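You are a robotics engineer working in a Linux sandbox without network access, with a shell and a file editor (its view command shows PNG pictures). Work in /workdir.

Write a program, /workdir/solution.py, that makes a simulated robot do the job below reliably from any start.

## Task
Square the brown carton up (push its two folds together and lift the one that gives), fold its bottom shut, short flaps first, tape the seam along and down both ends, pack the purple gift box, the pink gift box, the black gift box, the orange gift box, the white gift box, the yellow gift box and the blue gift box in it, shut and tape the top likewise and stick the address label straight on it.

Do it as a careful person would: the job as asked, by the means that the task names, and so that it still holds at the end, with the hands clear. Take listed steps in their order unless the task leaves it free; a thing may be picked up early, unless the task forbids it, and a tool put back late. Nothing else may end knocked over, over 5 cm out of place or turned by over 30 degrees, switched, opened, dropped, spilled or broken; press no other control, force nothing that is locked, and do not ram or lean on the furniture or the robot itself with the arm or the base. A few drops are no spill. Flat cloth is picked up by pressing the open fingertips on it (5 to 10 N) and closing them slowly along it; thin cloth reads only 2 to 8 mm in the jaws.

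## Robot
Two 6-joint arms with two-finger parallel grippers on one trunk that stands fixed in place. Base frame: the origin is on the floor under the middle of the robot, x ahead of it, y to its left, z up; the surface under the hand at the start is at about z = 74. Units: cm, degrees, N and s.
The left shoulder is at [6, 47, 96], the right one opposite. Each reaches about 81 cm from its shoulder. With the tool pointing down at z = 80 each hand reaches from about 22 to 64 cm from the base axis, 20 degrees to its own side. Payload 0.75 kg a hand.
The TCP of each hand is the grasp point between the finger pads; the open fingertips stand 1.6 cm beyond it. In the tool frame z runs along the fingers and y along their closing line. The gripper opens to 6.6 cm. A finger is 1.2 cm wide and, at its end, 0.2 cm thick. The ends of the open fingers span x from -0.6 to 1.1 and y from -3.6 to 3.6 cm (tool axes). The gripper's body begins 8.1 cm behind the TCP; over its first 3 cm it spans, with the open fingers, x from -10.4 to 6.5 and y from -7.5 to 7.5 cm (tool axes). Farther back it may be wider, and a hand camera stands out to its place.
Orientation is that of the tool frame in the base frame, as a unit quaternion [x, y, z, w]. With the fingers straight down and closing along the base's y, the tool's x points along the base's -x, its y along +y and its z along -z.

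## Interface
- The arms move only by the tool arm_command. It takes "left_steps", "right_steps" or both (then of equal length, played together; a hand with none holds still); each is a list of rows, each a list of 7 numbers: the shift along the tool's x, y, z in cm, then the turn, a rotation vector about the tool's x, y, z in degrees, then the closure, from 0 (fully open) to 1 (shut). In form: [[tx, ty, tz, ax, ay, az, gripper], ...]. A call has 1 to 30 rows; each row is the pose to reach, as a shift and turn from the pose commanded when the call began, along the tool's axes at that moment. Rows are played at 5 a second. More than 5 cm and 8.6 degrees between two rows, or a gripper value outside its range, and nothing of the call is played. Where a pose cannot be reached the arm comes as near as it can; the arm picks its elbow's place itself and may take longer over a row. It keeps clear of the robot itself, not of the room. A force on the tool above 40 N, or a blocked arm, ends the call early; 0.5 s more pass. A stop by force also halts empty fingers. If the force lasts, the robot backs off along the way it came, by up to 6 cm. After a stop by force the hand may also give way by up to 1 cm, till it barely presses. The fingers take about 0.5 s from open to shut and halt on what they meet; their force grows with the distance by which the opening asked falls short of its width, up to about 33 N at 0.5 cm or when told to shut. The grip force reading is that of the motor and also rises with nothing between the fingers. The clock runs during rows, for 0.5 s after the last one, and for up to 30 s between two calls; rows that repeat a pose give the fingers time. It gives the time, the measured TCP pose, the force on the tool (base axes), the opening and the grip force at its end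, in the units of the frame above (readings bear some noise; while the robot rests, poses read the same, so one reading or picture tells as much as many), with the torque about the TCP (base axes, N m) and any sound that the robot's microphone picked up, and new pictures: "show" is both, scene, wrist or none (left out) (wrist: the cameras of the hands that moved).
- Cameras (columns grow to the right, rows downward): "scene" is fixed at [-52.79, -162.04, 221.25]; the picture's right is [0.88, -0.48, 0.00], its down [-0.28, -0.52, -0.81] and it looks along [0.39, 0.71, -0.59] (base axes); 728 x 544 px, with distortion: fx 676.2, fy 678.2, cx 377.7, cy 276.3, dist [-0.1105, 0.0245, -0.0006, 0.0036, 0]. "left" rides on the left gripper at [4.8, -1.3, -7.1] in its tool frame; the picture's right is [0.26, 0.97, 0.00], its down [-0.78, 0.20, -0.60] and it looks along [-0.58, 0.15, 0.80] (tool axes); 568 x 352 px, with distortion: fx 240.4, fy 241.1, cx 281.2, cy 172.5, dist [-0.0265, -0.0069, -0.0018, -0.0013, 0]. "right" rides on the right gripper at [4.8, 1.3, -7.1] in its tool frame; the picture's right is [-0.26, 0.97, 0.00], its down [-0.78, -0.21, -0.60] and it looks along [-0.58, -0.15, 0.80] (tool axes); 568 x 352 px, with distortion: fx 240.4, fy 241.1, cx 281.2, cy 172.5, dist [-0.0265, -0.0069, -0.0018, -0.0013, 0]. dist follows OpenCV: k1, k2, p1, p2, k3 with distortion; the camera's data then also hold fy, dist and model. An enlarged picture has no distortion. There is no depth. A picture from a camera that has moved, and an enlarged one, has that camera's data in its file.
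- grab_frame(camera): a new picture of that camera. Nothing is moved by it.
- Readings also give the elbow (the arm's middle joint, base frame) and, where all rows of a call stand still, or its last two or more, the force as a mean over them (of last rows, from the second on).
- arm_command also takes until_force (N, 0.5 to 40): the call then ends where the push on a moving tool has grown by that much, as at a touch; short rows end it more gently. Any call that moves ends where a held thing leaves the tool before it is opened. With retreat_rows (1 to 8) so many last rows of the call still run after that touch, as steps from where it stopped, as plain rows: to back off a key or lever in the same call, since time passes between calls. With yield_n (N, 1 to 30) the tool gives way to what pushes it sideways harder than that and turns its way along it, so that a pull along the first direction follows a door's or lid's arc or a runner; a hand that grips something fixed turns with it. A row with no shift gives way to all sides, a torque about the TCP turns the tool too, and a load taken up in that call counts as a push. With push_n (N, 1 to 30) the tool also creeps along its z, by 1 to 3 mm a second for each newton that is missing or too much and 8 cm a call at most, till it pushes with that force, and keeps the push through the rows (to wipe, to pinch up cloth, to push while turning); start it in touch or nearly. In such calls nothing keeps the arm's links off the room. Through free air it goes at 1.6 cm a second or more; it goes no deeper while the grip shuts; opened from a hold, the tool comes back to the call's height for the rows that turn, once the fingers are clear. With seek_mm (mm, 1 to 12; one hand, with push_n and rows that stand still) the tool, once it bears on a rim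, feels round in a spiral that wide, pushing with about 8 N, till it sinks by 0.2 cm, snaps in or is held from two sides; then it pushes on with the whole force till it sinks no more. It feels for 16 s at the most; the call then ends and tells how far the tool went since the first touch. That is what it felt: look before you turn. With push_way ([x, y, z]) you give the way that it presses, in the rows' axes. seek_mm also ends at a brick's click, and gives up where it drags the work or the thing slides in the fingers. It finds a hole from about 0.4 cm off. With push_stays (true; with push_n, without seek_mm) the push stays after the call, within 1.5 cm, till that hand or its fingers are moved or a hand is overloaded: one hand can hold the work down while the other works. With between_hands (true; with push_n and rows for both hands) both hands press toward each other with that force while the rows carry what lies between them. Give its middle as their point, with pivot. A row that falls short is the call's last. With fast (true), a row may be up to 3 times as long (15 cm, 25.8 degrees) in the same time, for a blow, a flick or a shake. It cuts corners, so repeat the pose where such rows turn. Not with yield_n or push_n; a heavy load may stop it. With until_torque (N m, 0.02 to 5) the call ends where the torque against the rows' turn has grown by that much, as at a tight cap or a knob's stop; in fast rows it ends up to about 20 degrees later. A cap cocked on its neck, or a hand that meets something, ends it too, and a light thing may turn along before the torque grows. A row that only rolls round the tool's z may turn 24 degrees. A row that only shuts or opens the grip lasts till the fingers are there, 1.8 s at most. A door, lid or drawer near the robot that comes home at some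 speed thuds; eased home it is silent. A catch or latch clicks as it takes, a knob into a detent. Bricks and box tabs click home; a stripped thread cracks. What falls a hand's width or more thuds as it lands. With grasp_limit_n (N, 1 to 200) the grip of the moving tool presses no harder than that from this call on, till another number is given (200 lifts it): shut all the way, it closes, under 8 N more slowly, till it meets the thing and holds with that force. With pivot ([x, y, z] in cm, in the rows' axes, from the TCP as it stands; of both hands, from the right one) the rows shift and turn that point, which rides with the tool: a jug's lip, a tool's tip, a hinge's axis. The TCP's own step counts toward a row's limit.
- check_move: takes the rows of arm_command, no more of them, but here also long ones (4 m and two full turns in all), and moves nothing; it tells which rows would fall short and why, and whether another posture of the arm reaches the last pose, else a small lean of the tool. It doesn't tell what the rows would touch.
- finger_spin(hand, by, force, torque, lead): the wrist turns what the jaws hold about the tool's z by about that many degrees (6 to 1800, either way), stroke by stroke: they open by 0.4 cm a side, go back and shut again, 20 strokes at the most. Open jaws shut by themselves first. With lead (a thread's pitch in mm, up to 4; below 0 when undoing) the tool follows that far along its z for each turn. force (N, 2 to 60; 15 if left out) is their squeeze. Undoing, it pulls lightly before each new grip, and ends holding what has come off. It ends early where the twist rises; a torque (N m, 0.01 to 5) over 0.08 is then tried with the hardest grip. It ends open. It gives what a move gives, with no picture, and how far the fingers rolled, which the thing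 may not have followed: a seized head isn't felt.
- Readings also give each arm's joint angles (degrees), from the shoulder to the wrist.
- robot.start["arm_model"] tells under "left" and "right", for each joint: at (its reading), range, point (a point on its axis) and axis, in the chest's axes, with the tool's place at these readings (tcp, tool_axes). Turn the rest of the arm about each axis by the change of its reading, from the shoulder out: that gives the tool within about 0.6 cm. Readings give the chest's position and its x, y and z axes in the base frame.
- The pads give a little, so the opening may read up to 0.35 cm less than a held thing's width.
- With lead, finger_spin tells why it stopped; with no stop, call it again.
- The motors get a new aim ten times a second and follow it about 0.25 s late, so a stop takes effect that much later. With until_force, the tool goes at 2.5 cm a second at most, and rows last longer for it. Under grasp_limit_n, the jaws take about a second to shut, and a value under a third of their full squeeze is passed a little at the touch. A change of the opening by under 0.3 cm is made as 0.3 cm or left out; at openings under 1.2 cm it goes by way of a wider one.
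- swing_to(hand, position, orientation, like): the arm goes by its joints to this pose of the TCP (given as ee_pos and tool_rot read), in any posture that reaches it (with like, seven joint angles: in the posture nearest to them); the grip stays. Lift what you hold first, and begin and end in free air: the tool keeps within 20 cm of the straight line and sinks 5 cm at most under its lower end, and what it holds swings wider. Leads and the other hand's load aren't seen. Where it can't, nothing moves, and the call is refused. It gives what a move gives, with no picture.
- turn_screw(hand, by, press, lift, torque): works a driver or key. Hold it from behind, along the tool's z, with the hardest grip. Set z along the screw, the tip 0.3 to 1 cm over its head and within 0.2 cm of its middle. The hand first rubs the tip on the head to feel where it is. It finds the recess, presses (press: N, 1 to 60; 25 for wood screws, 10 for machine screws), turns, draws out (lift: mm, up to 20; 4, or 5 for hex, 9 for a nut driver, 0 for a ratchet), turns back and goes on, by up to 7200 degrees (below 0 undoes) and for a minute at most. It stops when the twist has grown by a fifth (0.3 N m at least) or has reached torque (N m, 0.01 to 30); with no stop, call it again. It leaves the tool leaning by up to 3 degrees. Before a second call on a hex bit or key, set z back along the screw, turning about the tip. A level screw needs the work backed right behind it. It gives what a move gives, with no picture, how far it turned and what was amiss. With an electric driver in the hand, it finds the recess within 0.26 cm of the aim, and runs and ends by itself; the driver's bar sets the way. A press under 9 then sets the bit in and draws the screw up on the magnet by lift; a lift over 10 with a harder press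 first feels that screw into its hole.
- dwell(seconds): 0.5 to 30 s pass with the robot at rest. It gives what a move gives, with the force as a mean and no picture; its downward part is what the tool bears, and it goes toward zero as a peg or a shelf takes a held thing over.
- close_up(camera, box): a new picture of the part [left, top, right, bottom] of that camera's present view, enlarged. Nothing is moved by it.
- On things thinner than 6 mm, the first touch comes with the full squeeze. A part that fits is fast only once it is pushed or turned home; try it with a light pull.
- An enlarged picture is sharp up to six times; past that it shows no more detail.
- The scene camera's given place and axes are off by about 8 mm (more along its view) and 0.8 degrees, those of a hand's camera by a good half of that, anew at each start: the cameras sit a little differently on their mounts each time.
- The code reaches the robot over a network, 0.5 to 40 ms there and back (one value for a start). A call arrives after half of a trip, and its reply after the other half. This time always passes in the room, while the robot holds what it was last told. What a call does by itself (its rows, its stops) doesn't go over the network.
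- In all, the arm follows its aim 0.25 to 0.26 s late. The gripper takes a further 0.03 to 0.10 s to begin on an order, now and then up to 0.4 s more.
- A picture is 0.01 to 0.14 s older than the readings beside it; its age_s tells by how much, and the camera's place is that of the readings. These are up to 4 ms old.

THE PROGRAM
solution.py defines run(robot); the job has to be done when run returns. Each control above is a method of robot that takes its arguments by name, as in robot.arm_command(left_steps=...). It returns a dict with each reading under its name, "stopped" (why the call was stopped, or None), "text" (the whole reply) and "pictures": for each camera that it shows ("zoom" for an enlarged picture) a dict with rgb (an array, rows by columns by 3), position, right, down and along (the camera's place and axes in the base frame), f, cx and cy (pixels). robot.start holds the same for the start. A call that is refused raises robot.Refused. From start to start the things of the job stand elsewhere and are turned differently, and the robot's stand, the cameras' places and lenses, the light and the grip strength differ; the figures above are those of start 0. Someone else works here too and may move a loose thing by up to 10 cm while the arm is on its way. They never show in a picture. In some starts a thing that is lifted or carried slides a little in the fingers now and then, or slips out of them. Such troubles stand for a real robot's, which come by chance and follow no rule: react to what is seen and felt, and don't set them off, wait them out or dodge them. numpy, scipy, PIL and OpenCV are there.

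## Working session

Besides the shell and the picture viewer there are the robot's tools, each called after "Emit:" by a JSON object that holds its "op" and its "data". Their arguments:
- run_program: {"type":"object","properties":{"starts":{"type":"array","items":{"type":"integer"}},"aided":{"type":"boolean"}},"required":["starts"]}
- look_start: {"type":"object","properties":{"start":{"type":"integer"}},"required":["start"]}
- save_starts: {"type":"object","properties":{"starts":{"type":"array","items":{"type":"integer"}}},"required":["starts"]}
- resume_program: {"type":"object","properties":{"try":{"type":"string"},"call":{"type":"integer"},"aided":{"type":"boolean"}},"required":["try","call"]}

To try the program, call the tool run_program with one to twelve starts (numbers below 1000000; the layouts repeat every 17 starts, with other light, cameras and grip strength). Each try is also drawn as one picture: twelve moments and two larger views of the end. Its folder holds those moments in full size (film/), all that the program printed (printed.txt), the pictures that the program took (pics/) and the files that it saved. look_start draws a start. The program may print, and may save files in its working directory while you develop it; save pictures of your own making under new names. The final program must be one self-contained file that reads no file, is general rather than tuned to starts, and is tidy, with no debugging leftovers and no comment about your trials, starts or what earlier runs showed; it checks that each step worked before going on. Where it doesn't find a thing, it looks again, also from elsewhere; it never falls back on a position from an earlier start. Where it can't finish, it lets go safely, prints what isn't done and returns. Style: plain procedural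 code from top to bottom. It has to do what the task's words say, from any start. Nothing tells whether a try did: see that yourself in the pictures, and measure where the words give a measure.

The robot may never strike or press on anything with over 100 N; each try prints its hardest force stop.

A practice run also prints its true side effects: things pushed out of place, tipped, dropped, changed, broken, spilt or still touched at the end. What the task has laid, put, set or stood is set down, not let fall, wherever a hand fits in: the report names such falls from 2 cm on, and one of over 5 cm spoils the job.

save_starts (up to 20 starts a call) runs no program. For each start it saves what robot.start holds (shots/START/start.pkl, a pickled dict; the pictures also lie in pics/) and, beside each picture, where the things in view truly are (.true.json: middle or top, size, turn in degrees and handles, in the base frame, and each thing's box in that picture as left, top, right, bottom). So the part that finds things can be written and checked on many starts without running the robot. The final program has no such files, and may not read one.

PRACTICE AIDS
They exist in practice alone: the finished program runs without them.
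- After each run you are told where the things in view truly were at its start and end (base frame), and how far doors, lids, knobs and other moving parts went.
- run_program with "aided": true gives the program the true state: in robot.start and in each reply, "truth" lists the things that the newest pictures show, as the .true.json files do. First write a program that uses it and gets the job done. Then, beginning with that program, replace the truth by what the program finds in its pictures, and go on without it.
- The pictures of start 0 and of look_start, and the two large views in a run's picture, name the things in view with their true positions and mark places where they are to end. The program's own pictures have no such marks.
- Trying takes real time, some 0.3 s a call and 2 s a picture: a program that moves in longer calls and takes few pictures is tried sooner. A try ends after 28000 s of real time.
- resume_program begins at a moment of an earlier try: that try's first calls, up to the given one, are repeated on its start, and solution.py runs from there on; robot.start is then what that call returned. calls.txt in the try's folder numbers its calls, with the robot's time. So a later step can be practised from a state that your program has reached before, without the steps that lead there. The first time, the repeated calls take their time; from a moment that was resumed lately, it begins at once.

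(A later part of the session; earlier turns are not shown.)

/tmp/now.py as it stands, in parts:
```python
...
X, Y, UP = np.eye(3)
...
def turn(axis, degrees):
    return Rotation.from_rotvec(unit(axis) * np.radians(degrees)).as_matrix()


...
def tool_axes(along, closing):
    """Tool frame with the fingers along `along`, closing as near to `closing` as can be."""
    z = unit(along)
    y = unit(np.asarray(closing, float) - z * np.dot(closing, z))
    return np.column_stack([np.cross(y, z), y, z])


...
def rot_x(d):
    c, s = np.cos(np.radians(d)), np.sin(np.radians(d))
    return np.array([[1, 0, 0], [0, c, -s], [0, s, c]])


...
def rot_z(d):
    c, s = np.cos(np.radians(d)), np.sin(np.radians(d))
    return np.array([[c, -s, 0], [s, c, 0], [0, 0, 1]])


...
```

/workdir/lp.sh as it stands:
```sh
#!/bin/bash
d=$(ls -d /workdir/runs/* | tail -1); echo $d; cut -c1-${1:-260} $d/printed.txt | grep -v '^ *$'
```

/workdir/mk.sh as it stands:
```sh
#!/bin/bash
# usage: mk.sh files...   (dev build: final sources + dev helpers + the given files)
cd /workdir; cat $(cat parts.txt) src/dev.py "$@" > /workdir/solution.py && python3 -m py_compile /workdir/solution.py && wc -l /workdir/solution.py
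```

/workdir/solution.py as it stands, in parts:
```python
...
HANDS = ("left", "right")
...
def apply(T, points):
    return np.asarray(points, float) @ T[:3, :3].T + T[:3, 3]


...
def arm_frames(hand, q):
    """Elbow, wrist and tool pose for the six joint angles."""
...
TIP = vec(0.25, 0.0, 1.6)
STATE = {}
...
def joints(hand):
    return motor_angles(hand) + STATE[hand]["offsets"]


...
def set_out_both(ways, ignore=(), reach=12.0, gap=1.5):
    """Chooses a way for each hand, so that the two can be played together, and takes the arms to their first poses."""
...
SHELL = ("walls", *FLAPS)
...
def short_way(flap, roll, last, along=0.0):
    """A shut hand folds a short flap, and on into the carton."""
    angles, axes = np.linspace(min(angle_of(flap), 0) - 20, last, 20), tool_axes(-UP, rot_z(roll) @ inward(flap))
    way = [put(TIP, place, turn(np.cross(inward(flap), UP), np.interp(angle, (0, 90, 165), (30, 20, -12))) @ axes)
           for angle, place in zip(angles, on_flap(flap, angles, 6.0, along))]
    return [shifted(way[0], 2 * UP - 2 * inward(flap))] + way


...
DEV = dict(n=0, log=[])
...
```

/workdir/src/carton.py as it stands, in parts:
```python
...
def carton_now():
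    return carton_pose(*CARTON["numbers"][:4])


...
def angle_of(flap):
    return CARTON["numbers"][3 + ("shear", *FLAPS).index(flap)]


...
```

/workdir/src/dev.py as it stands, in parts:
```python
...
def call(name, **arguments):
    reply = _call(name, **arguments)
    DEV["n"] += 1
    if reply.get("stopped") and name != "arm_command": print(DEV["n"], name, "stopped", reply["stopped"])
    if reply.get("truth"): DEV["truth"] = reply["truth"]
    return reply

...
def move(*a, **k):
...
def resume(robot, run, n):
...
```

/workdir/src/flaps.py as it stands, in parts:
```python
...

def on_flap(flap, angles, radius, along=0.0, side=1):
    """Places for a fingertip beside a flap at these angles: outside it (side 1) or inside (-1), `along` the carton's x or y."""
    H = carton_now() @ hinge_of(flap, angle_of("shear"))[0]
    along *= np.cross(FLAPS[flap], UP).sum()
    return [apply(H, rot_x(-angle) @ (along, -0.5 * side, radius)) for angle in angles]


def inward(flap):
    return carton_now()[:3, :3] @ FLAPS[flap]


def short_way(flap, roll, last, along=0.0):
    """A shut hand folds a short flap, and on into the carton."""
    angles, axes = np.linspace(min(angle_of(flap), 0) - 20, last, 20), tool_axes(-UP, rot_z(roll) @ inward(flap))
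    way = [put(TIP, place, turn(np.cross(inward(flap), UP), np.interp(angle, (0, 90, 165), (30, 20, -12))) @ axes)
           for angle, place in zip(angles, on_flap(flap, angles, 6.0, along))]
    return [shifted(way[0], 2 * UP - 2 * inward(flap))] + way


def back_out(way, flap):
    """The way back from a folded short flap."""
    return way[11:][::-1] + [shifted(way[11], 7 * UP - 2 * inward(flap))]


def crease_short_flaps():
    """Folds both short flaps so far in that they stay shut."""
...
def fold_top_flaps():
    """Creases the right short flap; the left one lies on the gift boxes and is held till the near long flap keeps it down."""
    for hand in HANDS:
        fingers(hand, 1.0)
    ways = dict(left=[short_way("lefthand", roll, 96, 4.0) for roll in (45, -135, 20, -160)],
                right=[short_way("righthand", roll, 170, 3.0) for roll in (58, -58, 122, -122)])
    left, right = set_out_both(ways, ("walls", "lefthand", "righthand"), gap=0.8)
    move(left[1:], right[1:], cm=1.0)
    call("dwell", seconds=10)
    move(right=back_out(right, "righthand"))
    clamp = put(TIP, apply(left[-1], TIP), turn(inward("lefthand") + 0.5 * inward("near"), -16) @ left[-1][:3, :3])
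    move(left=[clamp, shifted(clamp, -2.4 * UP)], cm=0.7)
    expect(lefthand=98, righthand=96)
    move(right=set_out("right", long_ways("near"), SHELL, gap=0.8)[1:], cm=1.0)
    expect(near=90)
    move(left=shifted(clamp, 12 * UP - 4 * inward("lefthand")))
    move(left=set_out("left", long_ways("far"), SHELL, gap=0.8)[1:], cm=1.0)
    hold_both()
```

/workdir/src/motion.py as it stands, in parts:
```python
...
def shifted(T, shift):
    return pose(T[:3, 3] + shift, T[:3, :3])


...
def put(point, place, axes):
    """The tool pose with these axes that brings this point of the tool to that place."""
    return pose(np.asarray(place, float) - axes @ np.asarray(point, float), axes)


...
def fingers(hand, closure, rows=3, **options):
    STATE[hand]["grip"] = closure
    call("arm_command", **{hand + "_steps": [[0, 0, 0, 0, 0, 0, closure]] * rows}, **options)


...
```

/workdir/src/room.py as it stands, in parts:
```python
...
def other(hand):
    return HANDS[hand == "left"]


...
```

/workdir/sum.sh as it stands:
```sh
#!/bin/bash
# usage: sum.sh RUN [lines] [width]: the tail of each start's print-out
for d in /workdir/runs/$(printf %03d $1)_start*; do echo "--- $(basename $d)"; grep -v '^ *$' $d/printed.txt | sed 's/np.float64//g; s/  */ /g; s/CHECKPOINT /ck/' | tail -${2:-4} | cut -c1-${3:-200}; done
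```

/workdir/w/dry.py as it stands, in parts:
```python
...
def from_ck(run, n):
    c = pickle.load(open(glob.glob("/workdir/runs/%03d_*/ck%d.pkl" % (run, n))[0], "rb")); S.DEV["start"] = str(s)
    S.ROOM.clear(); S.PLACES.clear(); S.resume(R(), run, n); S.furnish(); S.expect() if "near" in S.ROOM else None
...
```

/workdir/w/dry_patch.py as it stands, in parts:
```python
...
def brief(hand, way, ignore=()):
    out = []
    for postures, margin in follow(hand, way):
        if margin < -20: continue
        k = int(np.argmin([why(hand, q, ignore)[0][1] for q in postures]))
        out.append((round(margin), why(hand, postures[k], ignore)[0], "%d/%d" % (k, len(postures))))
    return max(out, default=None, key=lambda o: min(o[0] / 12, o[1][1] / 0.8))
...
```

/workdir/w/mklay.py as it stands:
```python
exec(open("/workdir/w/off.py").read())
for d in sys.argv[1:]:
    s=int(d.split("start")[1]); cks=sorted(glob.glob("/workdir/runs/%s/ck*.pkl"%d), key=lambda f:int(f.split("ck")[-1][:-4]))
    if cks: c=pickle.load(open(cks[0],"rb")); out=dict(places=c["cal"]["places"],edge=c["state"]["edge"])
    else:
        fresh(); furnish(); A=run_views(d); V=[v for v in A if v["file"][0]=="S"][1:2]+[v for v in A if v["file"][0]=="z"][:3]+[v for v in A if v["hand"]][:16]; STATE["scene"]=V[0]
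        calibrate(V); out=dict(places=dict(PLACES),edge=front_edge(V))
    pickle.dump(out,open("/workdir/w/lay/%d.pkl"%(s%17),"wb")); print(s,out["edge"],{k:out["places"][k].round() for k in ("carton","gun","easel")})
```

Emit:
{"op": "run_program", "data": {"starts": [7,8,10,11,14,5], "aided": true}}

```text
start 7: the program ran to its end; ended at 698 s after 413 calls; force stops 2, the hardest at 43 N; side effects: order carton back top is still touched; order carton front top is still touched; order gun is still touched; picture: runs/097_start7/film.png
truly, at the start (base frame, cm): purple gift box middle [26.1, 29.6, 75.9], turned -142.0 degrees; brown carton inside top [30.6, 5.5, 82.8], turned -91.0 degrees; pink gift box middle [28.9, 42.7, 75.9], turned 164.0 degrees; black gift box middle [42.0, 24.6, 75.9], turned 43.0 degrees; orange gift box middle [38.4, 36.3, 75.9], turned 101.0 degrees; white gift box middle [46.4, -51.6, 75.9], turned 138.0 degrees; yellow gift box middle [57.4, -51.5, 75.9], turned 12.0 degrees; blue gift box middle [37.9, -51.8, 75.9], turned 98.0 degrees; address label middle [57.4, 27.1, 81.5], turned -67.0 degrees; brown carton right top flap middle [43.7, -15.2, 74.5], turned to -0.0 degrees (shut 90.0, open 0.0); brown carton back top flap middle [44.2, -11.7, 75.2], turned to 0.0 degrees (shut 90.0, open 0.0); red tape gun middle [45.7, -32.9, 76.9], turned 30.0 degrees; brown carton back wall middle [34.8, -11.5, 75.2], turned to 178.0 degrees (shut 90.0, open 0.0); brown carton left wall middle [35.2, 9.0, 74.9], turned to 2.0 degrees (shut 90.0, open 0.0); brown carton left bottom flap middle [26.2, 9.1, 74.9], turned to 0.0 degrees (shut 90.0, open 0.0); brown carton left top flap middle [44.2, 8.8, 74.9],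 turned to 0.0 degrees (shut 90.0, open 0.0)
truly, at the end (base frame, cm): brown carton middle [43.8, 1.8, 79.2], turned -51.0 degrees; address label middle [57.4, 27.1, 81.5], turned -67.0 degrees; brown carton right top flap middle [42.1, -10.1, 83.2], turned to 99.0 degrees (shut 90.0, open 0.0); brown carton front top flap middle [40.4, -0.9, 84.4], turned to 89.1 degrees (shut 90.0, open 0.0); brown carton back top flap middle [34.0, -6.9, 84.3], turned to 90.3 degrees (shut 90.0, open 0.0); brown carton right wall middle [44.9, -13.3, 79.2], turned to 87.8 degrees (shut 90.0, open 0.0); red tape gun middle [46.8, -32.3, 91.0], turned -144.0 degrees; brown carton back wall middle [30.7, -9.6, 79.2], turned to 92.2 degrees (shut 90.0, open 0.0); brown carton left top flap middle [32.4, 2.4, 83.9], turned to 90.0 degrees (shut 90.0, open 0.0); brown carton back bottom flap middle [34.0, -6.9, 74.2], turned to 90.0 degrees (shut 90.0, open 0.0); brown carton left wall middle [29.5, 5.6, 79.2], turned to 87.8 degrees (shut 90.0, open 0.0); leaflet middle [74.1, -5.0, 87.3], turned -90.0 degrees; tall bronze bearing middle [41.2, -62.0, 75.3], turned -90.0 degrees; dark bearing cap middle [52.7, -62.5, 74.9], turned -87.0 degrees; label feeder middle [59.8, 28.1, 77.7], turned -67.0 degrees; red spring middle [31.7, -62.0, 75.0], turned -90.0 degrees
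truly, parts that move: brown carton right top flap turns from 90 (shut) to 0 (open) degrees: -0 at the start, -0 to 162.7 on the way, 99 at the end; brown carton back top flap turns from 90 (shut) to 0 (open) degrees: 0 at the start, -80.2 to 90.5 on the way, 90.3 at the end; brown carton back wall turns from 90 (shut) to 0 (open) degrees: 178 at the start, 45 to 178 on the way, 92.2 at the end; brown carton left wall turns from 90 (shut) to 0 (open) degrees: 2 at the start, 2 to 135 on the way, 87.8 at the end; brown carton left bottom flap turns from 90 (shut) to 0 (open) degrees: 0 at the start, 0 to 162.2 on the way, 89.8 at the end; brown carton left top flap turns from 90 (shut) to 0 (open) degrees: 0 at the start, 0 to 100 on the way, 90 at the end; brown carton right bottom flap turns from 90 (shut) to 0 (open) degrees: -0 at the start, -0 to 163 on the way, 89.7 at the end; brown carton back bottom flap turns from 90 (shut) to 0 (open) degrees: 0 at the start, -4.3 to 90.6 on the way, 90 at the end

start 8: the program ran to its end; ended at 261 s after 138 calls; force stops 1, the hardest at 41 N; side effects: none; picture: runs/097_start8/film.png
truly, at the start (base frame, cm): brown carton middle [39.2, 2.4, 74.2], turned -80.0 degrees; purple gift box middle [31.1, 24.6, 75.9], turned 59.0 degrees; brown carton inside top [34.8, 1.6, 82.8], turned -80.0 degrees; pink gift box middle [30.6, 40.3, 75.9], turned 74.0 degrees; black gift box middle [39.9, 22.8, 75.9], turned 163.0 degrees; orange gift box middle [41.1, 42.6, 75.9], turned 170.0 degrees; white gift box middle [44.6, -48.5, 75.9], turned -71.0 degrees; yellow gift box middle [40.5, -56.2, 75.9], turned 9.0 degrees; blue gift box middle [73.1, -49.1, 75.9], turned -163.0 degrees; address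 label middle [65.3, 25.1, 81.5], turned -71.0 degrees; brown carton back bottom flap middle [32.8, -15.9, 75.2], turned to 0.0 degrees (shut 90.0, open 0.0); brown carton back wall middle [42.1, -14.4, 75.2], turned to 178.0 degrees (shut 90.0, open 0.0); brown carton front bottom flap middle [30.0, 0.8, 74.2], turned to 0.0 degrees (shut 90.0, open 0.0); brown carton left wall middle [38.7, 5.8, 74.9], turned to 2.0 degrees (shut 90.0, open 0.0); brown carton left bottom flap middle [29.8, 4.3, 74.9], turned to 0.0 degrees (shut 90.0, open 0.0); brown carton left top flap middle [47.5, 7.3, 74.9], turned to 0.0 degrees (shut 90.0, open 0.0)
truly, at the end (base frame, cm): brown carton middle [36.6, -10.8, 87.6], turned 17.0 degrees; purple gift box middle [31.1, 24.6, 75.9], turned 59.0 degrees; brown carton inside top [34.0, -2.6, 92.1], turned 17.0 degrees; pink gift box middle [30.6, 40.3, 75.9], turned 74.0 degrees; black gift box middle [50.9, 37.7, 75.9], turned 78.0 degrees; orange gift box middle [41.1, 42.6, 75.9], turned 170.0 degrees; white gift box middle [44.6, -48.5, 75.9], turned -71.0 degrees; yellow gift box middle [40.5, -56.2, 75.9], turned 9.0 degrees; blue gift box middle [73.1, -49.1, 75.9], turned -163.0 degrees; address label middle [65.3, 25.1, 81.5], turned -71.0 degrees; brown carton front bottom flap middle [36.8, -11.4, 96.9], turned to -8.0 degrees (shut 90.0, open 0.0); brown carton back bottom flap middle [44.6, 4.3, 97.0], turned to 1.4 degrees (shut 90.0, open 0.0); brown carton left bottom flap middle [29.3, -6.8, 96.6], turned to 4.8 degrees (shut 90.0, open 0.0); brown carton right bottom flap middle [52.3, 0.2, 96.6], turned to -1.1 degrees (shut 90.0, open 0.0); brown carton back wall middle [44.6, 4.5, 87.6], turned to 135.7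 degrees (shut 90.0, open 0.0); brown carton left wall middle [29.0, -6.6, 87.6], turned to 44.3 degrees (shut 90.0, open 0.0)
truly, parts that move: brown carton back bottom flap turns from 90 (shut) to 0 (open) degrees: 0 at the start, -4.8 to 1.5 on the way, 1.4 at the end; brown carton back wall turns from 90 (shut) to 0 (open) degrees: 178 at the start, 45 to 178 on the way, 135.7 at the end; brown carton front bottom flap turns from 90 (shut) to 0 (open) degrees: 0 at the start, -21 to 0.9 on the way, -8 at the end; brown carton left wall turns from 90 (shut) to 0 (open) degrees: 2 at the start, 2 to 135 on the way, 44.3 at the end; brown carton left bottom flap turns from 90 (shut) to 0 (open) degrees: 0 at the start, 0 to 15.5 on the way, 4.8 at the end; brown carton left top flap turns from 90 (shut) to 0 (open) degrees: 0 at the start, 0 to 0 on the way, -0 at the end; brown carton back top flap turns from 90 (shut) to 0 (open) degrees: 0 at the start, 0 to 0.1 on the way, 0.1 at the end; brown carton front top flap turns from 90 (shut) to 0 (open) degrees: 0 at the start, 0 to 0 on the way, 0 at the end

start 10: the program ran to its end; ended at 312 s after 175 calls; force stops 1, the hardest at 42 N; side effects: none; picture: runs/097_start10/film.png
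truly, at the start (base frame, cm): brown carton middle [37.5, 1.4, 74.2], turned -74.0 degrees; purple gift box middle [40.8, 28.7, 75.9], turned 134.0 degrees; brown carton inside top [33.2, 0.2, 82.8], turned -74.0 degrees; pink gift box middle [32.0, 34.3, 75.9], turned -99.0 degrees; black gift box middle [33.2, 18.8, 75.9], turned -52.0 degrees; orange gift box middle [61.1, 5.8, 75.9], turned 130.0 degrees; white gift box middle [69.2, -52.4, 75.9], turned -145.0 degrees; yellow gift box middle [52.1, -52.7, 75.9], turned -158.0 degrees; blue gift box middle [73.2, -38.5, 75.9], turned 94.0 degrees; address label middle [59.4, 27.7, 81.5], turned -77.0 degrees; red tape gun middle [43.3, -33.9, 76.9], turned -6.0 degrees; brown carton right wall middle [43.2, -18.3, 74.5], turned to 2.0 degrees (shut 90.0, open 0.0); brown carton back wall middle [42.2, -14.9, 75.2], turned to 178.0 degrees (shut 90.0, open 0.0); brown carton right bottom flap middle [34.6, -20.8, 74.5], turned to -0.0 degrees (shut 90.0, open 0.0); brown carton back bottom flap middle [33.2, -17.5, 75.2], turned to 0.0 degrees (shut 90.0, open 0.0); brown carton right top flap middle [51.8, -15.7, 74.5], turned to -0.0 degrees (shut 90.0, open 0.0)
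truly, at the end (base frame, cm): brown carton middle [36.7, -11.7, 87.6], turned 17.0 degrees; brown carton inside top [34.2, -3.4, 92.0], turned 17.0 degrees; pink gift box middle [32.0, 34.3, 75.9], turned -99.0 degrees; black gift box middle [33.1, 47.5, 75.9], turned -89.0 degrees; white gift box middle [69.2, -52.4, 75.9], turned -145.0 degrees; yellow gift box middle [52.1, -52.7, 75.9], turned -158.0 degrees; blue gift box middle [73.2, -38.5, 75.9], turned 94.0 degrees; address label middle [59.4, 27.7, 81.5], turned -77.0 degrees; brown carton front bottom flap middle [36.9, -12.2, 96.9], turned to -6.7 degrees (shut 90.0, open 0.0); brown carton back bottom flap middle [44.7, 3.6, 97.0], turned to 1.2 degrees (shut 90.0, open 0.0); brown carton left bottom flap middle [29.2, -7.5, 96.6], turned to 1.4 degrees (shut 90.0, open 0.0); brown carton right bottom flap middle [52.4, -0.7, 96.6], turned to -0.9 degrees (shut 90.0, open 0.0); brown carton back wall middle [44.7, 3.7, 87.6], turned to 135.2 degrees (shut 90.0, open 0.0); brown carton left wall middle [29.1, -7.4, 87.6], turned to 44.8 degrees (shut 90.0, open 0.0); brown carton right wall middle [52.4, -0.6, 87.6], turned to 44.8 degrees (shut 90.0, open 0.0); brown carton front top flap middle [36.9, -12.4, 78.2], turned to -9.7 degrees (shut 90.0, open 0.0)
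truly, parts that move: brown carton right wall turns from 90 (shut) to 0 (open) degrees: 2 at the start, 2 to 135 on the way, 44.8 at the end; brown carton back wall turns from 90 (shut) to 0 (open) degrees: 178 at the start, 45 to 178 on the way, 135.2 at the end; brown carton right bottom flap turns from 90 (shut) to 0 (open) degrees: -0 at the start, -0.9 to 2.9 on the way, -0.9 at the end; brown carton back bottom flap turns from 90 (shut) to 0 (open) degrees: 0 at the start, -5.2 to 1.4 on the way, 1.2 at the end; brown carton right top flap turns from 90 (shut) to 0 (open) degrees: -0 at the start, -0 to -0 on the way, 0 at the end; brown carton left top flap turns from 90 (shut) to 0 (open) degrees: 0 at the start, 0 to 1.2 on the way, 1.2 at the end; brown carton left wall turns from 90 (shut) to 0 (open) degrees: 2 at the start, 2 to 135 on the way, 44.8 at the end; brown carton left bottom flap turns from 90 (shut) to 0 (open) degrees: 0 at the start, 0 to 12.2 on the way, 1.4 at the end

start 11: the program ran to its end; ended at 279 s after 145 calls; force stops 4, the hardest at 47 N; side effects: none; picture: runs/097_start11/film.png
truly, at the start (base frame, cm): purple gift box middle [38.9, 48.1, 75.9], turned -180.0 degrees; brown carton inside top [30.8, 10.0, 82.8], turned -68.0 degrees; pink gift box middle [26.5, 36.0, 75.9], turned -167.0 degrees; black gift box middle [54.3, 16.5, 75.9], turned 94.0 degrees; orange gift box middle [37.5, 36.9, 75.9], turned -27.0 degrees; white gift box middle [36.2, -45.2, 75.9], turned -84.0 degrees; yellow gift box middle [72.6, -36.1, 75.9], turned 73.0 degrees; blue gift box middle [65.0, -26.1, 75.9], turned -179.0 degrees; address label middle [50.6, 34.7, 81.5], turned -83.0 degrees; brown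 carton left top flap middle [42.1, 18.2, 74.9], turned to 0.0 degrees (shut 90.0, open 0.0); brown carton back bottom flap middle [32.5, -7.6, 75.2], turned to 0.0 degrees (shut 90.0, open 0.0); brown carton left wall middle [33.7, 14.9, 74.9], turned to 2.0 degrees (shut 90.0, open 0.0); label feeder middle [53.2, 35.0, 77.7], turned -83.0 degrees; brown carton right bottom flap middle [34.2, -10.8, 74.5], turned to -0.0 degrees (shut 90.0, open 0.0); brown carton front top flap middle [43.7, 15.1, 74.2], turned to 0.0 degrees (shut 90.0, open 0.0); brown carton back wall middle [41.2, -4.2, 75.2], turned to 178.0 degrees (shut 90.0, open 0.0)
truly, at the end (base frame, cm): brown carton middle [28.6, -6.6, 87.6], turned -33.0 degrees; purple gift box middle [38.9, 48.1, 75.9], turned -180.0 degrees; brown carton inside top [33.4, 0.6, 92.1], turned -33.0 degrees; pink gift box middle [26.5, 36.0, 75.9], turned -167.0 degrees; black gift box middle [54.3, 16.5, 75.9], turned 94.0 degrees; orange gift box middle [37.5, 36.9, 75.9], turned -27.0 degrees; white gift box middle [36.2, -45.2, 75.9], turned -84.0 degrees; yellow gift box middle [72.6, -36.1, 75.9], turned 73.0 degrees; blue gift box middle [65.0, -26.1, 75.9], turned -179.0 degrees; address label middle [50.6, 34.7, 81.5], turned -83.0 degrees; brown carton left bottom flap middle [26.0, 4.5, 96.6], turned to 1.2 degrees (shut 90.0, open 0.0); brown carton front bottom flap middle [28.4, -7.0, 97.0], turned to -6.5 degrees (shut 90.0, open 0.0); brown carton left wall middle [25.9, 4.6, 87.6], turned to 63.4 degrees (shut 90.0, open 0.0); brown carton back bottom flap middle [43.7, 2.6, 97.0], turned to -4.5 degrees (shut 90.0, open 0.0); brown carton right bottom flap middle [46.2, -8.8, 96.6], turned to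 1.0 degrees (shut 90.0, open 0.0); brown carton right wall middle [46.2, -8.9, 87.6], turned to 63.4 degrees (shut 90.0, open 0.0)
truly, parts that move: brown carton left top flap turns from 90 (shut) to 0 (open) degrees: 0 at the start, -0.4 to 0 on the way, -0.4 at the end; brown carton back bottom flap turns from 90 (shut) to 0 (open) degrees: 0 at the start, -6 to 0.2 on the way, -4.5 at the end; brown carton left wall turns from 90 (shut) to 0 (open) degrees: 2 at the start, 2 to 135 on the way, 63.4 at the end; brown carton right bottom flap turns from 90 (shut) to 0 (open) degrees: -0 at the start, -0.1 to 6.7 on the way, 1 at the end; brown carton front top flap turns from 90 (shut) to 0 (open) degrees: 0 at the start, 0 to 0 on the way, 0 at the end; brown carton back wall turns from 90 (shut) to 0 (open) degrees: 178 at the start, 45 to 178 on the way, 116.6 at the end; brown carton right wall turns from 90 (shut) to 0 (open) degrees: 2 at the start, 2 to 135 on the way, 63.4 at the end; brown carton front bottom flap turns from 90 (shut) to 0 (open) degrees: 0 at the start, -11.6 to 1.2 on the way, -6.5 at the end

start 14: the program ran to its end; ended at 241 s after 140 calls; force stops 1, the hardest at 42 N; side effects: none; picture: runs/097_start14/film.png
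truly, at the start (base frame, cm): brown carton middle [45.9, 2.7, 74.2], turned -89.0 degrees; purple gift box middle [57.8, 40.5, 75.9], turned -136.0 degrees; brown carton inside top [41.4, 2.6, 82.8], turned -89.0 degrees; pink gift box middle [43.4, 30.6, 75.9], turned -79.0 degrees; black gift box middle [35.3, 38.9, 75.9], turned 1.0 degrees; orange gift box middle [43.5, 44.0, 75.9], turned 94.0 degrees; white gift box middle [33.1, -46.1, 75.9], turned 173.0 degrees; yellow gift box middle [46.2, -47.7, 75.9], turned 86.0 degrees; blue gift box middle [57.9, -45.5, 75.9], turned 121.0 degrees; address label middle [62.5, 25.3, 81.5], turned -79.0 degrees; brown carton left bottom flap middle [36.9, 6.1, 74.9], turned to 0.0 degrees (shut 90.0, open 0.0); brown carton back bottom flap middle [36.8, -14.4, 75.2], turned to 0.0 degrees (shut 90.0, open 0.0); brown carton left wall middle [45.9, 6.2, 74.9], turned to 2.0 degrees (shut 90.0, open 0.0); brown carton right bottom flap middle [37.2, -17.9, 74.5], turned to -0.0 degrees (shut 90.0, open 0.0); brown carton front bottom flap middle [36.5, 2.5, 74.2], turned to 0.0 degrees (shut 90.0, open 0.0); brown carton back wall middle [46.2, -14.3, 75.2], turned to 178.0 degrees (shut 90.0, open 0.0)
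truly, at the end (base frame, cm): brown carton middle [35.8, -10.5, 87.6], turned 11.0 degrees; purple gift box middle [57.8, 40.5, 75.9], turned -136.0 degrees; brown carton inside top [34.1, -2.0, 92.1], turned 11.0 degrees; pink gift box middle [29.8, 27.9, 75.9], turned -129.0 degrees; black gift box middle [35.3, 38.9, 75.9], turned 1.0 degrees; orange gift box middle [43.5, 44.0, 75.9], turned 94.0 degrees; white gift box middle [33.1, -46.1, 75.9], turned 173.0 degrees; yellow gift box middle [46.2, -47.7, 75.9], turned 86.0 degrees; blue gift box middle [57.9, -45.5, 75.9], turned 121.0 degrees; address label middle [62.5, 25.3, 81.5], turned -79.0 degrees; brown carton back bottom flap middle [45.4, 3.9, 97.0], turned to -1.3 degrees (shut 90.0, open 0.0); brown carton front bottom flap middle [35.9, -10.9, 96.9], turned to -5.7 degrees (shut 90.0, open 0.0); brown carton left bottom flap middle [29.0, -5.8, 96.6], turned to 6.2 degrees (shut 90.0, open 0.0); brown carton right bottom flap middle [52.5, -1.1, 96.6], turned to 1.2 degrees (shut 90.0, open 0.0); brown carton back wall middle [45.4, 3.9, 87.6], turned to 135.9 degrees (shut 90.0, open 0.0); brown carton right wall middle [52.5, -1.1, 87.6], turned to 44.1 degrees (shut 90.0, open 0.0)
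truly, parts that move: brown carton left bottom flap turns from 90 (shut) to 0 (open) degrees: 0 at the start, 0 to 15.7 on the way, 6.2 at the end; brown carton back bottom flap turns from 90 (shut) to 0 (open) degrees: 0 at the start, -4.2 to 0 on the way, -1.3 at the end; brown carton left wall turns from 90 (shut) to 0 (open) degrees: 2 at the start, 2 to 135 on the way, 44.1 at the end; brown carton right bottom flap turns from 90 (shut) to 0 (open) degrees: -0 at the start, -0 to 1.4 on the way, 1.2 at the end; brown carton front bottom flap turns from 90 (shut) to 0 (open) degrees: 0 at the start, -15.4 to 0.8 on the way, -5.7 at the end; brown carton back wall turns from 90 (shut) to 0 (open) degrees: 178 at the start, 45 to 178 on the way, 135.9 at the end; brown carton left top flap turns from 90 (shut) to 0 (open) degrees: 0 at the start, 0 to 0 on the way, -0 at the end; brown carton front top flap turns from 90 (shut) to 0 (open) degrees: 0 at the start, 0 to 0 on the way, 0 at the end

start 5: the program ran to its end; ended at 489 s after 290 calls; force stops 0; side effects: none; picture: runs/097_start5/film.png
truly, at the start (base frame, cm): purple gift box middle [26.6, 20.2, 75.9], turned -87.0 degrees; brown carton inside top [35.2, 2.5, 82.8], turned -90.0 degrees; pink gift box middle [24.4, 28.7, 75.9], turned 148.0 degrees; black gift box middle [58.2, 0.0, 75.9], turned -158.0 degrees; orange gift box middle [38.0, 39.8, 75.9], turned -177.0 degrees; white gift box middle [43.0, -51.0, 75.9], turned -14.0 degrees; yellow gift box middle [32.4, -56.6, 75.9], turned 162.0 degrees; blue gift box middle [55.4, -55.3, 75.9], turned 118.0 degrees; address label middle [51.2, 26.0, 81.5], turned -90.0 degrees; brown carton left bottom flap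 middle [30.7, 6.0, 74.9], turned to 0.0 degrees (shut 90.0, open 0.0); brown carton left wall middle [39.7, 6.0, 74.9], turned to 2.0 degrees (shut 90.0, open 0.0); brown carton front bottom flap middle [30.3, 2.5, 74.2], turned to 0.0 degrees (shut 90.0, open 0.0); brown carton left top flap middle [48.7, 6.0, 74.9], turned to 0.0 degrees (shut 90.0, open 0.0); brown carton front top flap middle [49.1, 2.5, 74.2], turned to 0.0 degrees (shut 90.0, open 0.0); brown carton back bottom flap middle [30.3, -14.5, 75.2], turned to 0.0 degrees (shut 90.0, open 0.0); brown carton back wall middle [39.7, -14.5, 75.2], turned to 178.0 degrees (shut 90.0, open 0.0)
truly, at the end (base frame, cm): brown carton middle [42.3, 2.6, 79.2], turned -50.0 degrees; purple gift box middle [35.5, 3.4, 77.1], turned -147.0 degrees; brown carton inside top [35.7, -3.0, 74.8], turned -50.0 degrees; pink gift box middle [30.2, -1.6, 77.1], turned 129.0 degrees; black gift box middle [56.2, -7.8, 75.9], turned -154.0 degrees; orange gift box middle [38.0, 39.8, 75.9], turned -177.0 degrees; white gift box middle [43.0, -51.0, 75.9], turned -14.0 degrees; yellow gift box middle [32.4, -56.6, 75.9], turned 162.0 degrees; blue gift box middle [55.4, -55.3, 75.9], turned 118.0 degrees; address label middle [51.2, 26.0, 81.5], turned -90.0 degrees; brown carton front top flap middle [44.6, 4.5, 87.4], turned to -43.7 degrees (shut 90.0, open 0.0); label feeder middle [53.8, 26.0, 77.7], turned -90.0 degrees; brown carton back top flap middle [26.7, -10.5, 87.3], turned to -45.1 degrees (shut 90.0, open 0.0); brown carton right top flap middle [43.5, -12.3, 88.2], turned to 0.1 degrees (shut 90.0, open 0.0); brown carton left top flap middle [27.8, 6.3, 88.2], turned to -0.0 degrees (shut 90.0, open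 0.0); brown carton front bottom flap middle [39.0, -0.2, 74.2], turned to 90.5 degrees (shut 90.0, open 0.0)
truly, parts that move: brown carton left bottom flap turns from 90 (shut) to 0 (open) degrees: 0 at the start, 0 to 163 on the way, 93.5 at the end; brown carton left wall turns from 90 (shut) to 0 (open) degrees: 2 at the start, 2 to 135 on the way, 90 at the end; brown carton front bottom flap turns from 90 (shut) to 0 (open) degrees: 0 at the start, 0 to 90.8 on the way, 90.5 at the end; brown carton left top flap turns from 90 (shut) to 0 (open) degrees: 0 at the start, 0 to 0 on the way, -0 at the end; brown carton front top flap turns from 90 (shut) to 0 (open) degrees: 0 at the start, -78.2 to 1.2 on the way, -43.7 at the end; brown carton back bottom flap turns from 90 (shut) to 0 (open) degrees: 0 at the start, -4.9 to 90.8 on the way, 90.5 at the end; brown carton back wall turns from 90 (shut) to 0 (open) degrees: 178 at the start, 45 to 178 on the way, 90 at the end; brown carton back top flap turns from 90 (shut) to 0 (open) degrees: 0 at the start, -80.6 to 0.8 on the way, -45.1 at the end
```

```bash
cd /workdir; for s in 8 10 11 14; do echo "--- $s"; grep -v '^ *$' runs/097_start$s/printed.txt | sed 's/np.float64//g; s/  */ /g; s/CHECKPOINT /ck/; s/(the readings are from after the stop)//; s/; the commanded pose.*//; s/the force on the tool passed its limit//' | grep -v "vs truth" | head -12 | cut -c1-130; done; ./sum.sh 97 5 170 | grep -A5 "start[57]$"
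```

```text
--- 8
ck42
== 0 lay_ready t=133 ck75
inspect [ 42.3 0.5 -97.2 -2.4 -1.9 0.5 0.1 0.1] [(0.67), (0.55), (0.58), (0.22)]
== 1 square t=182 ck96
inspect [ 36.4 -2. -50.5 4.6 0.6 -0.9 -0. -0.7] [(0.78), (0.17)]
== 2 stand_up t=212 ck111
stopped: stopped in row 4 (right hand):  at 41 N 
inspect [ 36.5 0.8 -58.3 0.3 -0.1 -2.3 3.9 8.2] [(0.18)]
inspect [ 40.3 7.5 -68. -1.8 1.5 -0.2 109.8 21.8] [(0.22)]
inspect [ 36.1 15.6 -68.1 0.1 4.8 -2.8 71.2 -4.7] [(0.26)]
TROUBLE 137 the carton is not as it should be ['whole', 'crease_short_flaps', 'inspect']
ck137
--- 10
ck42
== 0 lay_ready t=183 ck112
inspect [ 43.3 2.3 -94.4 -1.7 0.6 -1.2 3.9 -0.8] [(0.68), (0.56), (0.23), (0.18)]
== 1 square t=232 ck133
inspect [ 36.7 -2.3 -49.4 3.3 0.5 0.5 0.7 -1.6] [(0.72), (0.14)]
== 2 stand_up t=263 ck148
stopped: stopped in row 6 (right hand):  at 42 N 
inspect [ 34.3 -2.2 -56.5 0.6 0.4 1.8 43.8 0.1] [(0.21)]
inspect [ 35.4 0.6 -65.4 1.9 -1.2 -2.6 44.4 -1.9] [(0.2)]
inspect [ 41.1 4.5 -31. -1.3 1.5 -0.6 62.3 2.6] [(0.19)]
TROUBLE 174 the carton is not as it should be ['whole', 'crease_short_flaps', 'inspect']
ck174
--- 11
ck42
== 0 lay_ready t=104 ck57
stopped: stopped in row 5 (left hand):  at 47 N 
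stopped: stopped in row 23 (right hand): the arm was blocked (hand on something outside)
inspect [ 32.7 13.3 -84. 86.5 1.4 -0.3 -0.5 -3.5] [(0.26), (0.3), (0.23), (0.64)]
stopped: stopped in row 5 (left hand):  at 42 N 
inspect [ 33.1 8.9 -82.2 -2.6 -0.4 -1.1 1.1 0.1] [(0.61), (0.5), (0.47), (0.38)]
== 1 square t=207 ck103
inspect [ 36.4 -2.1 -50.3 5.4 -6.6 -1.9 -0.8 -1.3] [(0.73), (0.19)]
== 2 stand_up t=236 ck119
stopped: stopped in row 4 (right hand):  at 40 N 
stopped: stopped in row 4 (right hand):  at 41 N 
--- 14
ck42
== 0 lay_ready t=112 ck77
inspect [ 42.6 -2.5 -99.3 -3.2 0. -1.5 -1.3 -0.2] [(0.66), (0.45), (0.6), (0.22)]
== 1 square t=162 ck98
inspect [ 36.1 -2.1 -49.7 3.9 0.4 -1.2 1. -0.1] [(0.68), (0.17)]
== 2 stand_up t=191 ck113
stopped: stopped in row 4 (right hand):  at 42 N 
inspect [ 37.2 0.4 -53.1 -0.2 2.6 -0.6 1.4 15.3] [(0.14)]
inspect [ 41.5 8.8 -64.1 2. 0.3 -1.2 109.2 39.9] [(0.21)]
inspect [ 56.1 -2.1 -44.1 -0.1 2.5 -0. 39. 63.6] [(0.18)]
TROUBLE 139 the carton is not as it should be ['whole', 'crease_short_flaps', 'inspect']
ck139
--- 097_start5
inspect [ 37. -2.8 -50.1 -1.1 1.3 -0.2 0.5 -0.9] [(0.72), (0.2)]
== 7 stand_up t=387 ck222
inspect [ 36.9 -2.8 -50.1 -0.5 -46. -40.7 0.2 0. ] [(0.71)]
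TROUBLE 288 the black gift box is not to be found ['whole', 'pack_all', 'pack', 'move_aside', 'take_gift', 'find_again']
ck288
--- 097_start7
== 8 pack_all t=602 ck375
== 9 fold_top_flaps t=679 ck400
gun [142.3 0.5 1.1 0.5 -0.1] 0.6
TROUBLE 412 the right arm has no free way ['whole', 'tape_shut', 'tape_seam', 'tape_left_end', 'set_out', 'travel', 'route']
ck412
```

```bash
cd /workdir; sed -n '112,124p' runs/097_start8/calls.txt | tr '\n' ';'; cat > /tmp/c.py <<'E'
from_ck(97, {8:111,10:148,14:113,11:119}[int(sys.argv[-1])])
for h in HANDS: STATE[h]["grip"]=1.0
print([joints(h).round() for h in HANDS])
DEV["tell"]=1
L,R=set_out_both({hand: [short_way(hand + "hand", roll, 170) for roll in (-58, 58)] for hand in HANDS}, SHELL)
print([joints(h).round() for h in HANDS])
E
for s in 7 8 10 11 14; do python3 w/mklay.py 097_start$s >/dev/null; done; ./mk.sh >/dev/null; for s in 8 10; do OMP_NUM_THREADS=1 python3 w/dry.py 'exec(open("/tmp/c.py").read())' $s; done; python3 - <<'E'
import pickle,sys,glob; sys.path.insert(0,'/workdir')
from solution import *
for h,q,aim,now,slack,F,M,n,load in pickle.load(open('runs/097_start8/log.pkl','rb')):
    if 108<n<126: print(n,h, apply(arm_frames(h,q)[2],TIP).round(1), apply(arm_frames(h,now)[2],TIP).round(1), np.round(F), q.round())
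E
```

```text
112 214.7 s arm_command;113 216.0 s arm_command;114 218.4 s swing_to;115 220.3 s swing_to;116 221.6 s swing_to;117 228.2 s arm_command;118 229.4 s arm_command;119 230.2 s swing_to;120 230.9 s swing_to;121 237.4 s dwell;122 240.7 s arm_command;123 243.2 s swing_to;124 243.2 s grab_frame;start 8 [array([ 55., -15., 103.,   2.,  57.,  -3.]), array([ 52., -26., 112.,   2.,  58.,  -4.])]
   pair [(0, np.float64(1.0)), (0, np.float64(1.0))]
[array([  65.,   -7.,  113.,  -10.,   45., -128.]), array([ 27.,  39.,  46.,  30., 101.,  49.])]
ok 114 calls 0s
start 10 [array([ 55., -14., 102.,   2.,  57.,  -3.]), array([ 52., -23., 111.,   2.,  57.,  -4.])]
   pair [(0, np.float64(1.0)), (0, np.float64(1.0))]
[array([  65.,   -7.,  112.,  -11.,   46., -127.]), array([ 26.,  41.,  42.,  30., 103.,  49.])]
ok 151 calls 0s
```

View /workdir/runs/097_start8/film.png

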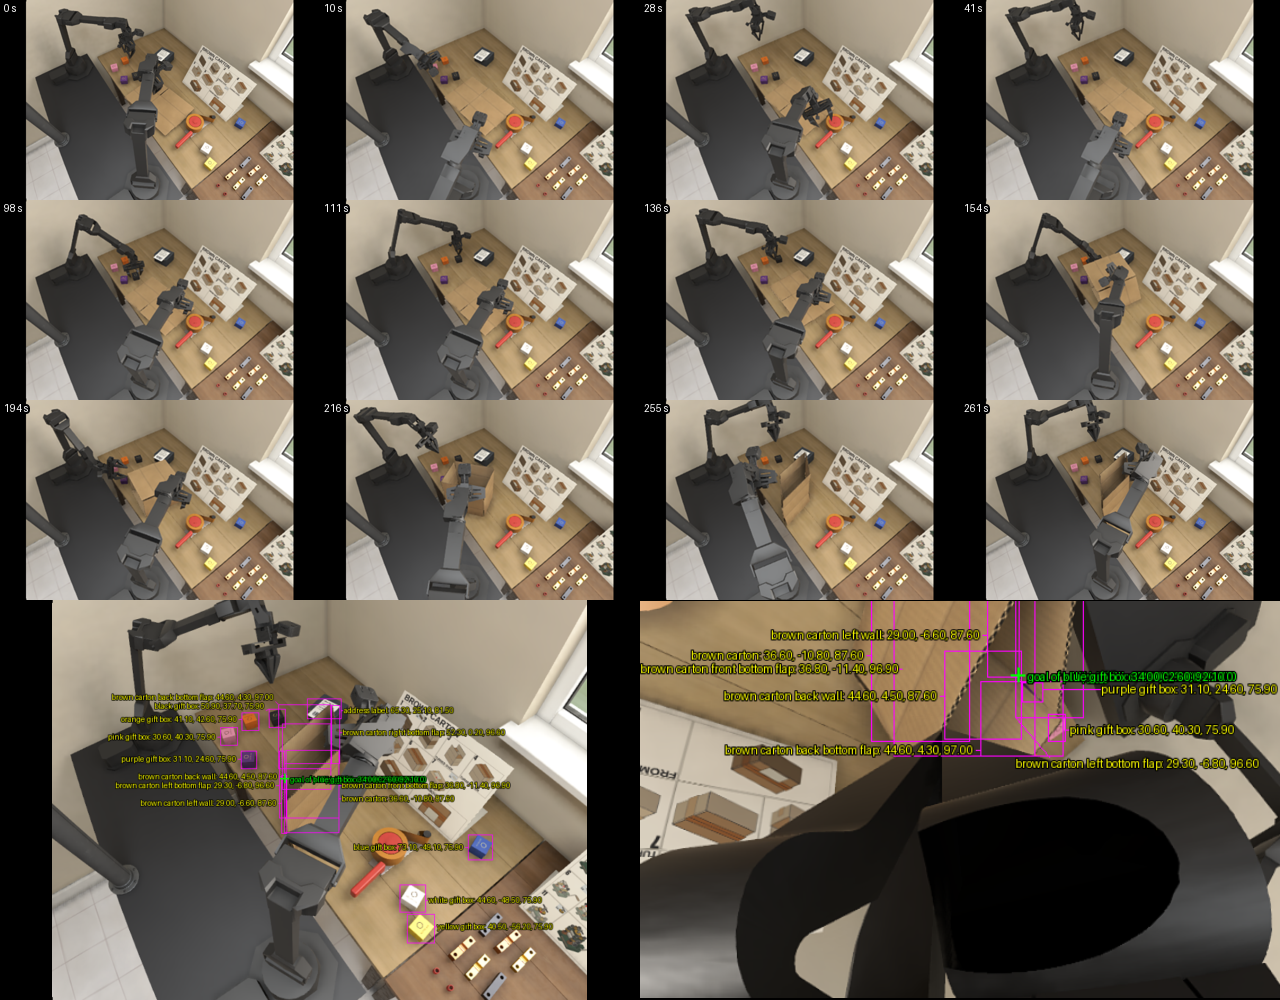

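```bash
cd /workdir; python3 - <<'E'
p='src/flaps.py'; s=open(p).read()
a=s.index("def short_way("); b=s.index("def back_out(")
s=s[:a]+'''def short_way(flap, rolls, last, along=0.0):
    """A shut hand folds a short flap, and on into the carton; on the way it turns from the first roll to the second."""
    angles, way = np.linspace(min(angle_of(flap), 0) - 20, last, 20), []
    for angle, place in zip(angles, on_flap(flap, angles, np.interp(angles, (20, 80), (7.0, 6.0)), along)):
        axes = tool_axes(-UP, rot_z(np.interp(angle, (35, 100), rolls)) @ inward(flap))
        way.append(put(TIP, place, turn(np.cross(inward(flap), UP), np.interp(angle, (0, 90, 165), (30, 20, -12))) @ axes))
    return [shifted(way[0], 2 * UP - 2 * inward(flap))] + way


'''+s[b:]
s=s.replace('''    return [apply(H, rot_x(-angle) @ (along, -0.5 * side, radius)) for angle in angles]''','''    return [apply(H, rot_x(-angle) @ (along, -0.5 * side, radius)) for angle, radius in np.broadcast(angles, radii)]''').replace("def on_flap(flap, angles, radius,","def on_flap(flap, angles, radii,")
s=s.replace('''[short_way(hand + "hand", roll, 170) for roll in (-58, 58)]''','''[short_way(hand + "hand", rolls, 170) for rolls in ((0, -58), (-180, -122))]''')
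s=s.replace('''short_way("lefthand", roll, 96, 4.0)''','''short_way("lefthand", (roll, roll), 96, 4.0)''').replace('''short_way("righthand", roll, 170, 3.0)''','''short_way("righthand", (roll, roll), 170, 3.0)''')
open(p,'w').write(s)
E
cat > /tmp/c.py <<'E'
from_ck(97, {8:111,10:148,14:113,11:119}[int(sys.argv[-1])])
for h in HANDS: STATE[h]["grip"]=1.0
for h in HANDS: print(h, [(r, brief(h, short_way(h + "hand", r, 170), ("walls", "lefthand", "righthand", other(h)))) for r in ((0, -58), (-180, -122))])
DEV["tell"]=1
crease_short_flaps()
E
./mk.sh >/dev/null; for s in 8; do OMP_NUM_THREADS=1 python3 w/dry.py 'exec(open("/tmp/c.py").read())' $s; done
cat > w/e56.py <<'E'

def trial(robot):
    s = int(os.getcwd().split("start")[-1]); resume(robot, 97, {8:111,10:148,14:113,11:119}[s])
    for hand in HANDS: fingers(hand, 1.0)
    ways = {hand: [short_way(hand + "hand", rolls, 170) for rolls in ((0, -58), (-180, -122))] for hand in HANDS}
    left, right = set_out_both(ways, SHELL)
    for a, b in ((1, 4), (4, 6), (6, 8), (8, 12), (12, 21)):
        move(left[a:b], right[a:b], cm=1.0); angles(carton_now()[:3, 3], 24)
    call("dwell", seconds=6)
    move(back_out(left, "lefthand"), back_out(right, "righthand")); angles(carton_now()[:3, 3], 24)
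E
./mk.sh w/e56.py
```

```text
start 8 left [((0, -58), (32, ('near', 0.7), '20/27')), ((-180, -122), (15, ('near', 0.9), '19/27'))]
right [((0, -58), (22, ('far', 0.9), '20/27')), ((-180, -122), (-2, ('far', 1.1), '19/27'))]
   pair [(0, np.float64(1.0)), (0, np.float64(1.0))]
ok 121 calls 0s
2240 /workdir/solution.py
```

Emit:
{"op": "resume_program", "data": {"try": "097_start11", "call": 119, "aided": true}}

```text
start 11: the program ran to its end; ended at 266 s after 18 calls; force stops 2, the hardest at 47 N; side effects: none; picture: runs/098_start11/film.png
truly, at the start (base frame, cm): purple gift box middle [38.9, 48.1, 75.9], turned -180.0 degrees; brown carton inside top [30.8, 10.0, 82.8], turned -68.0 degrees; pink gift box middle [26.5, 36.0, 75.9], turned -167.0 degrees; black gift box middle [54.3, 16.5, 75.9], turned 94.0 degrees; orange gift box middle [37.5, 36.9, 75.9], turned -27.0 degrees; white gift box middle [36.2, -45.2, 75.9], turned -84.0 degrees; yellow gift box middle [72.6, -36.1, 75.9], turned 73.0 degrees; blue gift box middle [65.0, -26.1, 75.9], turned -179.0 degrees; address label middle [50.6, 34.7, 81.5], turned -83.0 degrees; brown carton left top flap middle [42.1, 18.2, 74.9], turned to 0.0 degrees (shut 90.0, open 0.0); brown carton back bottom flap middle [32.5, -7.6, 75.2], turned to 0.0 degrees (shut 90.0, open 0.0); brown carton left wall middle [33.7, 14.9, 74.9], turned to 2.0 degrees (shut 90.0, open 0.0); label feeder middle [53.2, 35.0, 77.7], turned -83.0 degrees; brown carton right bottom flap middle [34.2, -10.8, 74.5], turned to -0.0 degrees (shut 90.0, open 0.0); brown carton front top flap middle [43.7, 15.1, 74.2], turned to 0.0 degrees (shut 90.0, open 0.0); brown carton back wall middle [41.2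, -4.2, 75.2], turned to 178.0 degrees (shut 90.0, open 0.0)
truly, at the end (base frame, cm): brown carton middle [29.3, -6.9, 87.6], turned -51.0 degrees; purple gift box middle [38.9, 48.1, 75.9], turned -180.0 degrees; brown carton inside top [36.1, -1.5, 92.1], turned -51.0 degrees; pink gift box middle [26.5, 36.0, 75.9], turned -167.0 degrees; black gift box middle [54.3, 16.5, 75.9], turned 94.0 degrees; orange gift box middle [37.5, 36.9, 75.9], turned -27.0 degrees; white gift box middle [36.2, -45.2, 75.9], turned -84.0 degrees; yellow gift box middle [72.6, -36.1, 75.9], turned 73.0 degrees; blue gift box middle [65.0, -26.1, 75.9], turned -179.0 degrees; address label middle [50.6, 34.7, 81.5], turned -83.0 degrees; brown carton right bottom flap middle [41.4, -7.9, 91.1], turned to 107.0 degrees (shut 90.0, open 0.0); brown carton left bottom flap middle [31.1, 4.4, 91.1], turned to 106.6 degrees (shut 90.0, open 0.0); brown carton back bottom flap middle [43.5, 3.6, 97.0], turned to -4.7 degrees (shut 90.0, open 0.0); brown carton front bottom flap middle [28.9, -7.2, 97.0], turned to -7.0 degrees (shut 90.0, open 0.0); brown carton right wall middle [43.9, -11.2, 87.6], turned to 87.6 degrees (shut 90.0, open 0.0); brown carton left wall middle [28.7, 7.8, 87.6], turned to 87.6 degrees (shut 90.0, open 0.0)
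truly, parts that move: brown carton left top flap turns from 90 (shut) to 0 (open) degrees: 0 at the start, -0.4 to 0 on the way, -0.4 at the end; brown carton back bottom flap turns from 90 (shut) to 0 (open) degrees: 0 at the start, -9.2 to 0.2 on the way, -4.7 at the end; brown carton left wall turns from 90 (shut) to 0 (open) degrees: 2 at the start, 2 to 135 on the way, 87.6 at the end; brown carton right bottom flap turns from 90 (shut) to 0 (open) degrees: -0 at the start, -0.1 to 163.5 on the way, 107 at the end; brown carton front top flap turns from 90 (shut) to 0 (open) degrees: 0 at the start, 0 to 0 on the way, 0 at the end; brown carton back wall turns from 90 (shut) to 0 (open) degrees: 178 at the start, 45 to 178 on the way, 97 at the end; brown carton right wall turns from 90 (shut) to 0 (open) degrees: 2 at the start, 2 to 135 on the way, 87.6 at the end; brown carton front bottom flap turns from 90 (shut) to 0 (open) degrees: 0 at the start, -9.1 to 1.2 on the way, -7 at the end
```

```bash
cd /workdir; ./lp.sh 150 | sed 's/; C (.*None)//' | head -8; sed -n '58,76p' runs/097_start11/calls.txt | tr '\n' ';'; sed -n '272,290p' runs/097_start5/calls.txt | tr '\n' ';'; ls runs/097_start5/[lz]2[78]*.png | tr '\n' ' '; python3 - <<'E'
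import pickle,glob
last=None
for f in sorted(glob.glob('runs/097_start5/[zlrS]*.pkl'),key=lambda f:f[-7:]):
    c=pickle.load(open(f,'rb')); t=c['truth']; t=t['things'] if isinstance(t,dict) else t or []
    b=[(x['centre'],x['yaw']) for x in t if x['name']=='black gift box']
    if b and b!=last: print(f[-8:], b, c['cal']['places'].get('black')); last=b
print(pickle.load(open('runs/097_start11/ck57.pkl','rb'))['cal']['places'])
E
```

```text
/workdir/runs/098_start11
    126 C ([28.9, -6.5, 87.6], -50.0, 90); bB -2; fB -7; i ([35.5, -0.9, 92.1], -50.0, None); lB 0; lW 83; rB 0; rW 83
    128 C ([29.3, -7.0, 87.6], -49.0, 90); bB -2; fB -7; i ([35.8, -1.4, 92.1], -49.0, None); lB 15; lW 84; rB 13; rW 84
    130 C ([29.3, -7.0, 87.6], -49.0, 90); bB -2; fB -7; i ([35.8, -1.4, 92.1], -49.0, None); lB 34; lW 84; rB 33; rW 84
    132 C ([29.4, -7.0, 87.6], -49.0, 90); bB -9; fB -9; i ([36.0, -1.3, 92.1], -49.0, None); lB 67; lW 84; rB 67; rW 84
    134 C ([29.1, -6.8, 87.6], -50.0, 90); i ([35.8, -1.3, 92.1], -50.0, None); lB 162; lT 0; lW 86; rB 163; rT 0; rW 86
    137 C ([29.3, -6.9, 87.6], -51.0, 90); bB -4; fB -7; i ([36.1, -1.5, 92.1], -51.0, None); lB 106; lW 87; rB 107; rW 87
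58 106.9 s arm_command;59 108.4 s arm_command;60 110.8 s swing_to;61 112.0 s swing_to;62 113.2 s arm_command;63 115.0 s arm_command;64 115.7 s swing_to;65 116.4 s swing_to;66 117.1 s arm_command;67 119.5 s arm_command;68 125.0 s arm_command;69 125.7 s swing_to;70 126.6 s arm_command;71 127.7 s arm_command;72 128.7 s arm_command;73 129.6 s arm_command;74 145.1 s dwell;75 149.0 s arm_command;76 150.7 s arm_command;272 472.4 s arm_command;273 473.1 s swing_to;274 475.3 s arm_command;275 476.5 s arm_command;276 479.1 s swing_to;277 480.2 s swing_to;278 480.3 s grab_frame;279 482.5 s swing_to;280 483.6 s swing_to;281 483.6 s grab_frame;282 483.7 s close_up;283 485.5 s swing_to;284 485.6 s grab_frame;285 485.7 s close_up;286 488.2 s swing_to;287 488.2 s grab_frame;288 488.4 s close_up;289 489.3 s grab_frame;runs/097_start5/l278.png runs/097_start5/l281.png runs/097_start5/l284.png runs/097_start5/l287.png runs/097_start5/z282.png runs/097_start5/z285.png runs/097_start5/z288.png S003.pkl [([58.2, 0.0, 75.9], -158.0)] None
l281.pkl [([56.2, -7.8, 75.9], -154.0)] [ 5.88979830e+01 -5.67383416e-02  2.33912482e+01]Traceback (most recent call last):
  File "<stdin>", line 4, in <module>
TypeError: list indices must be integers or slices, not str
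```

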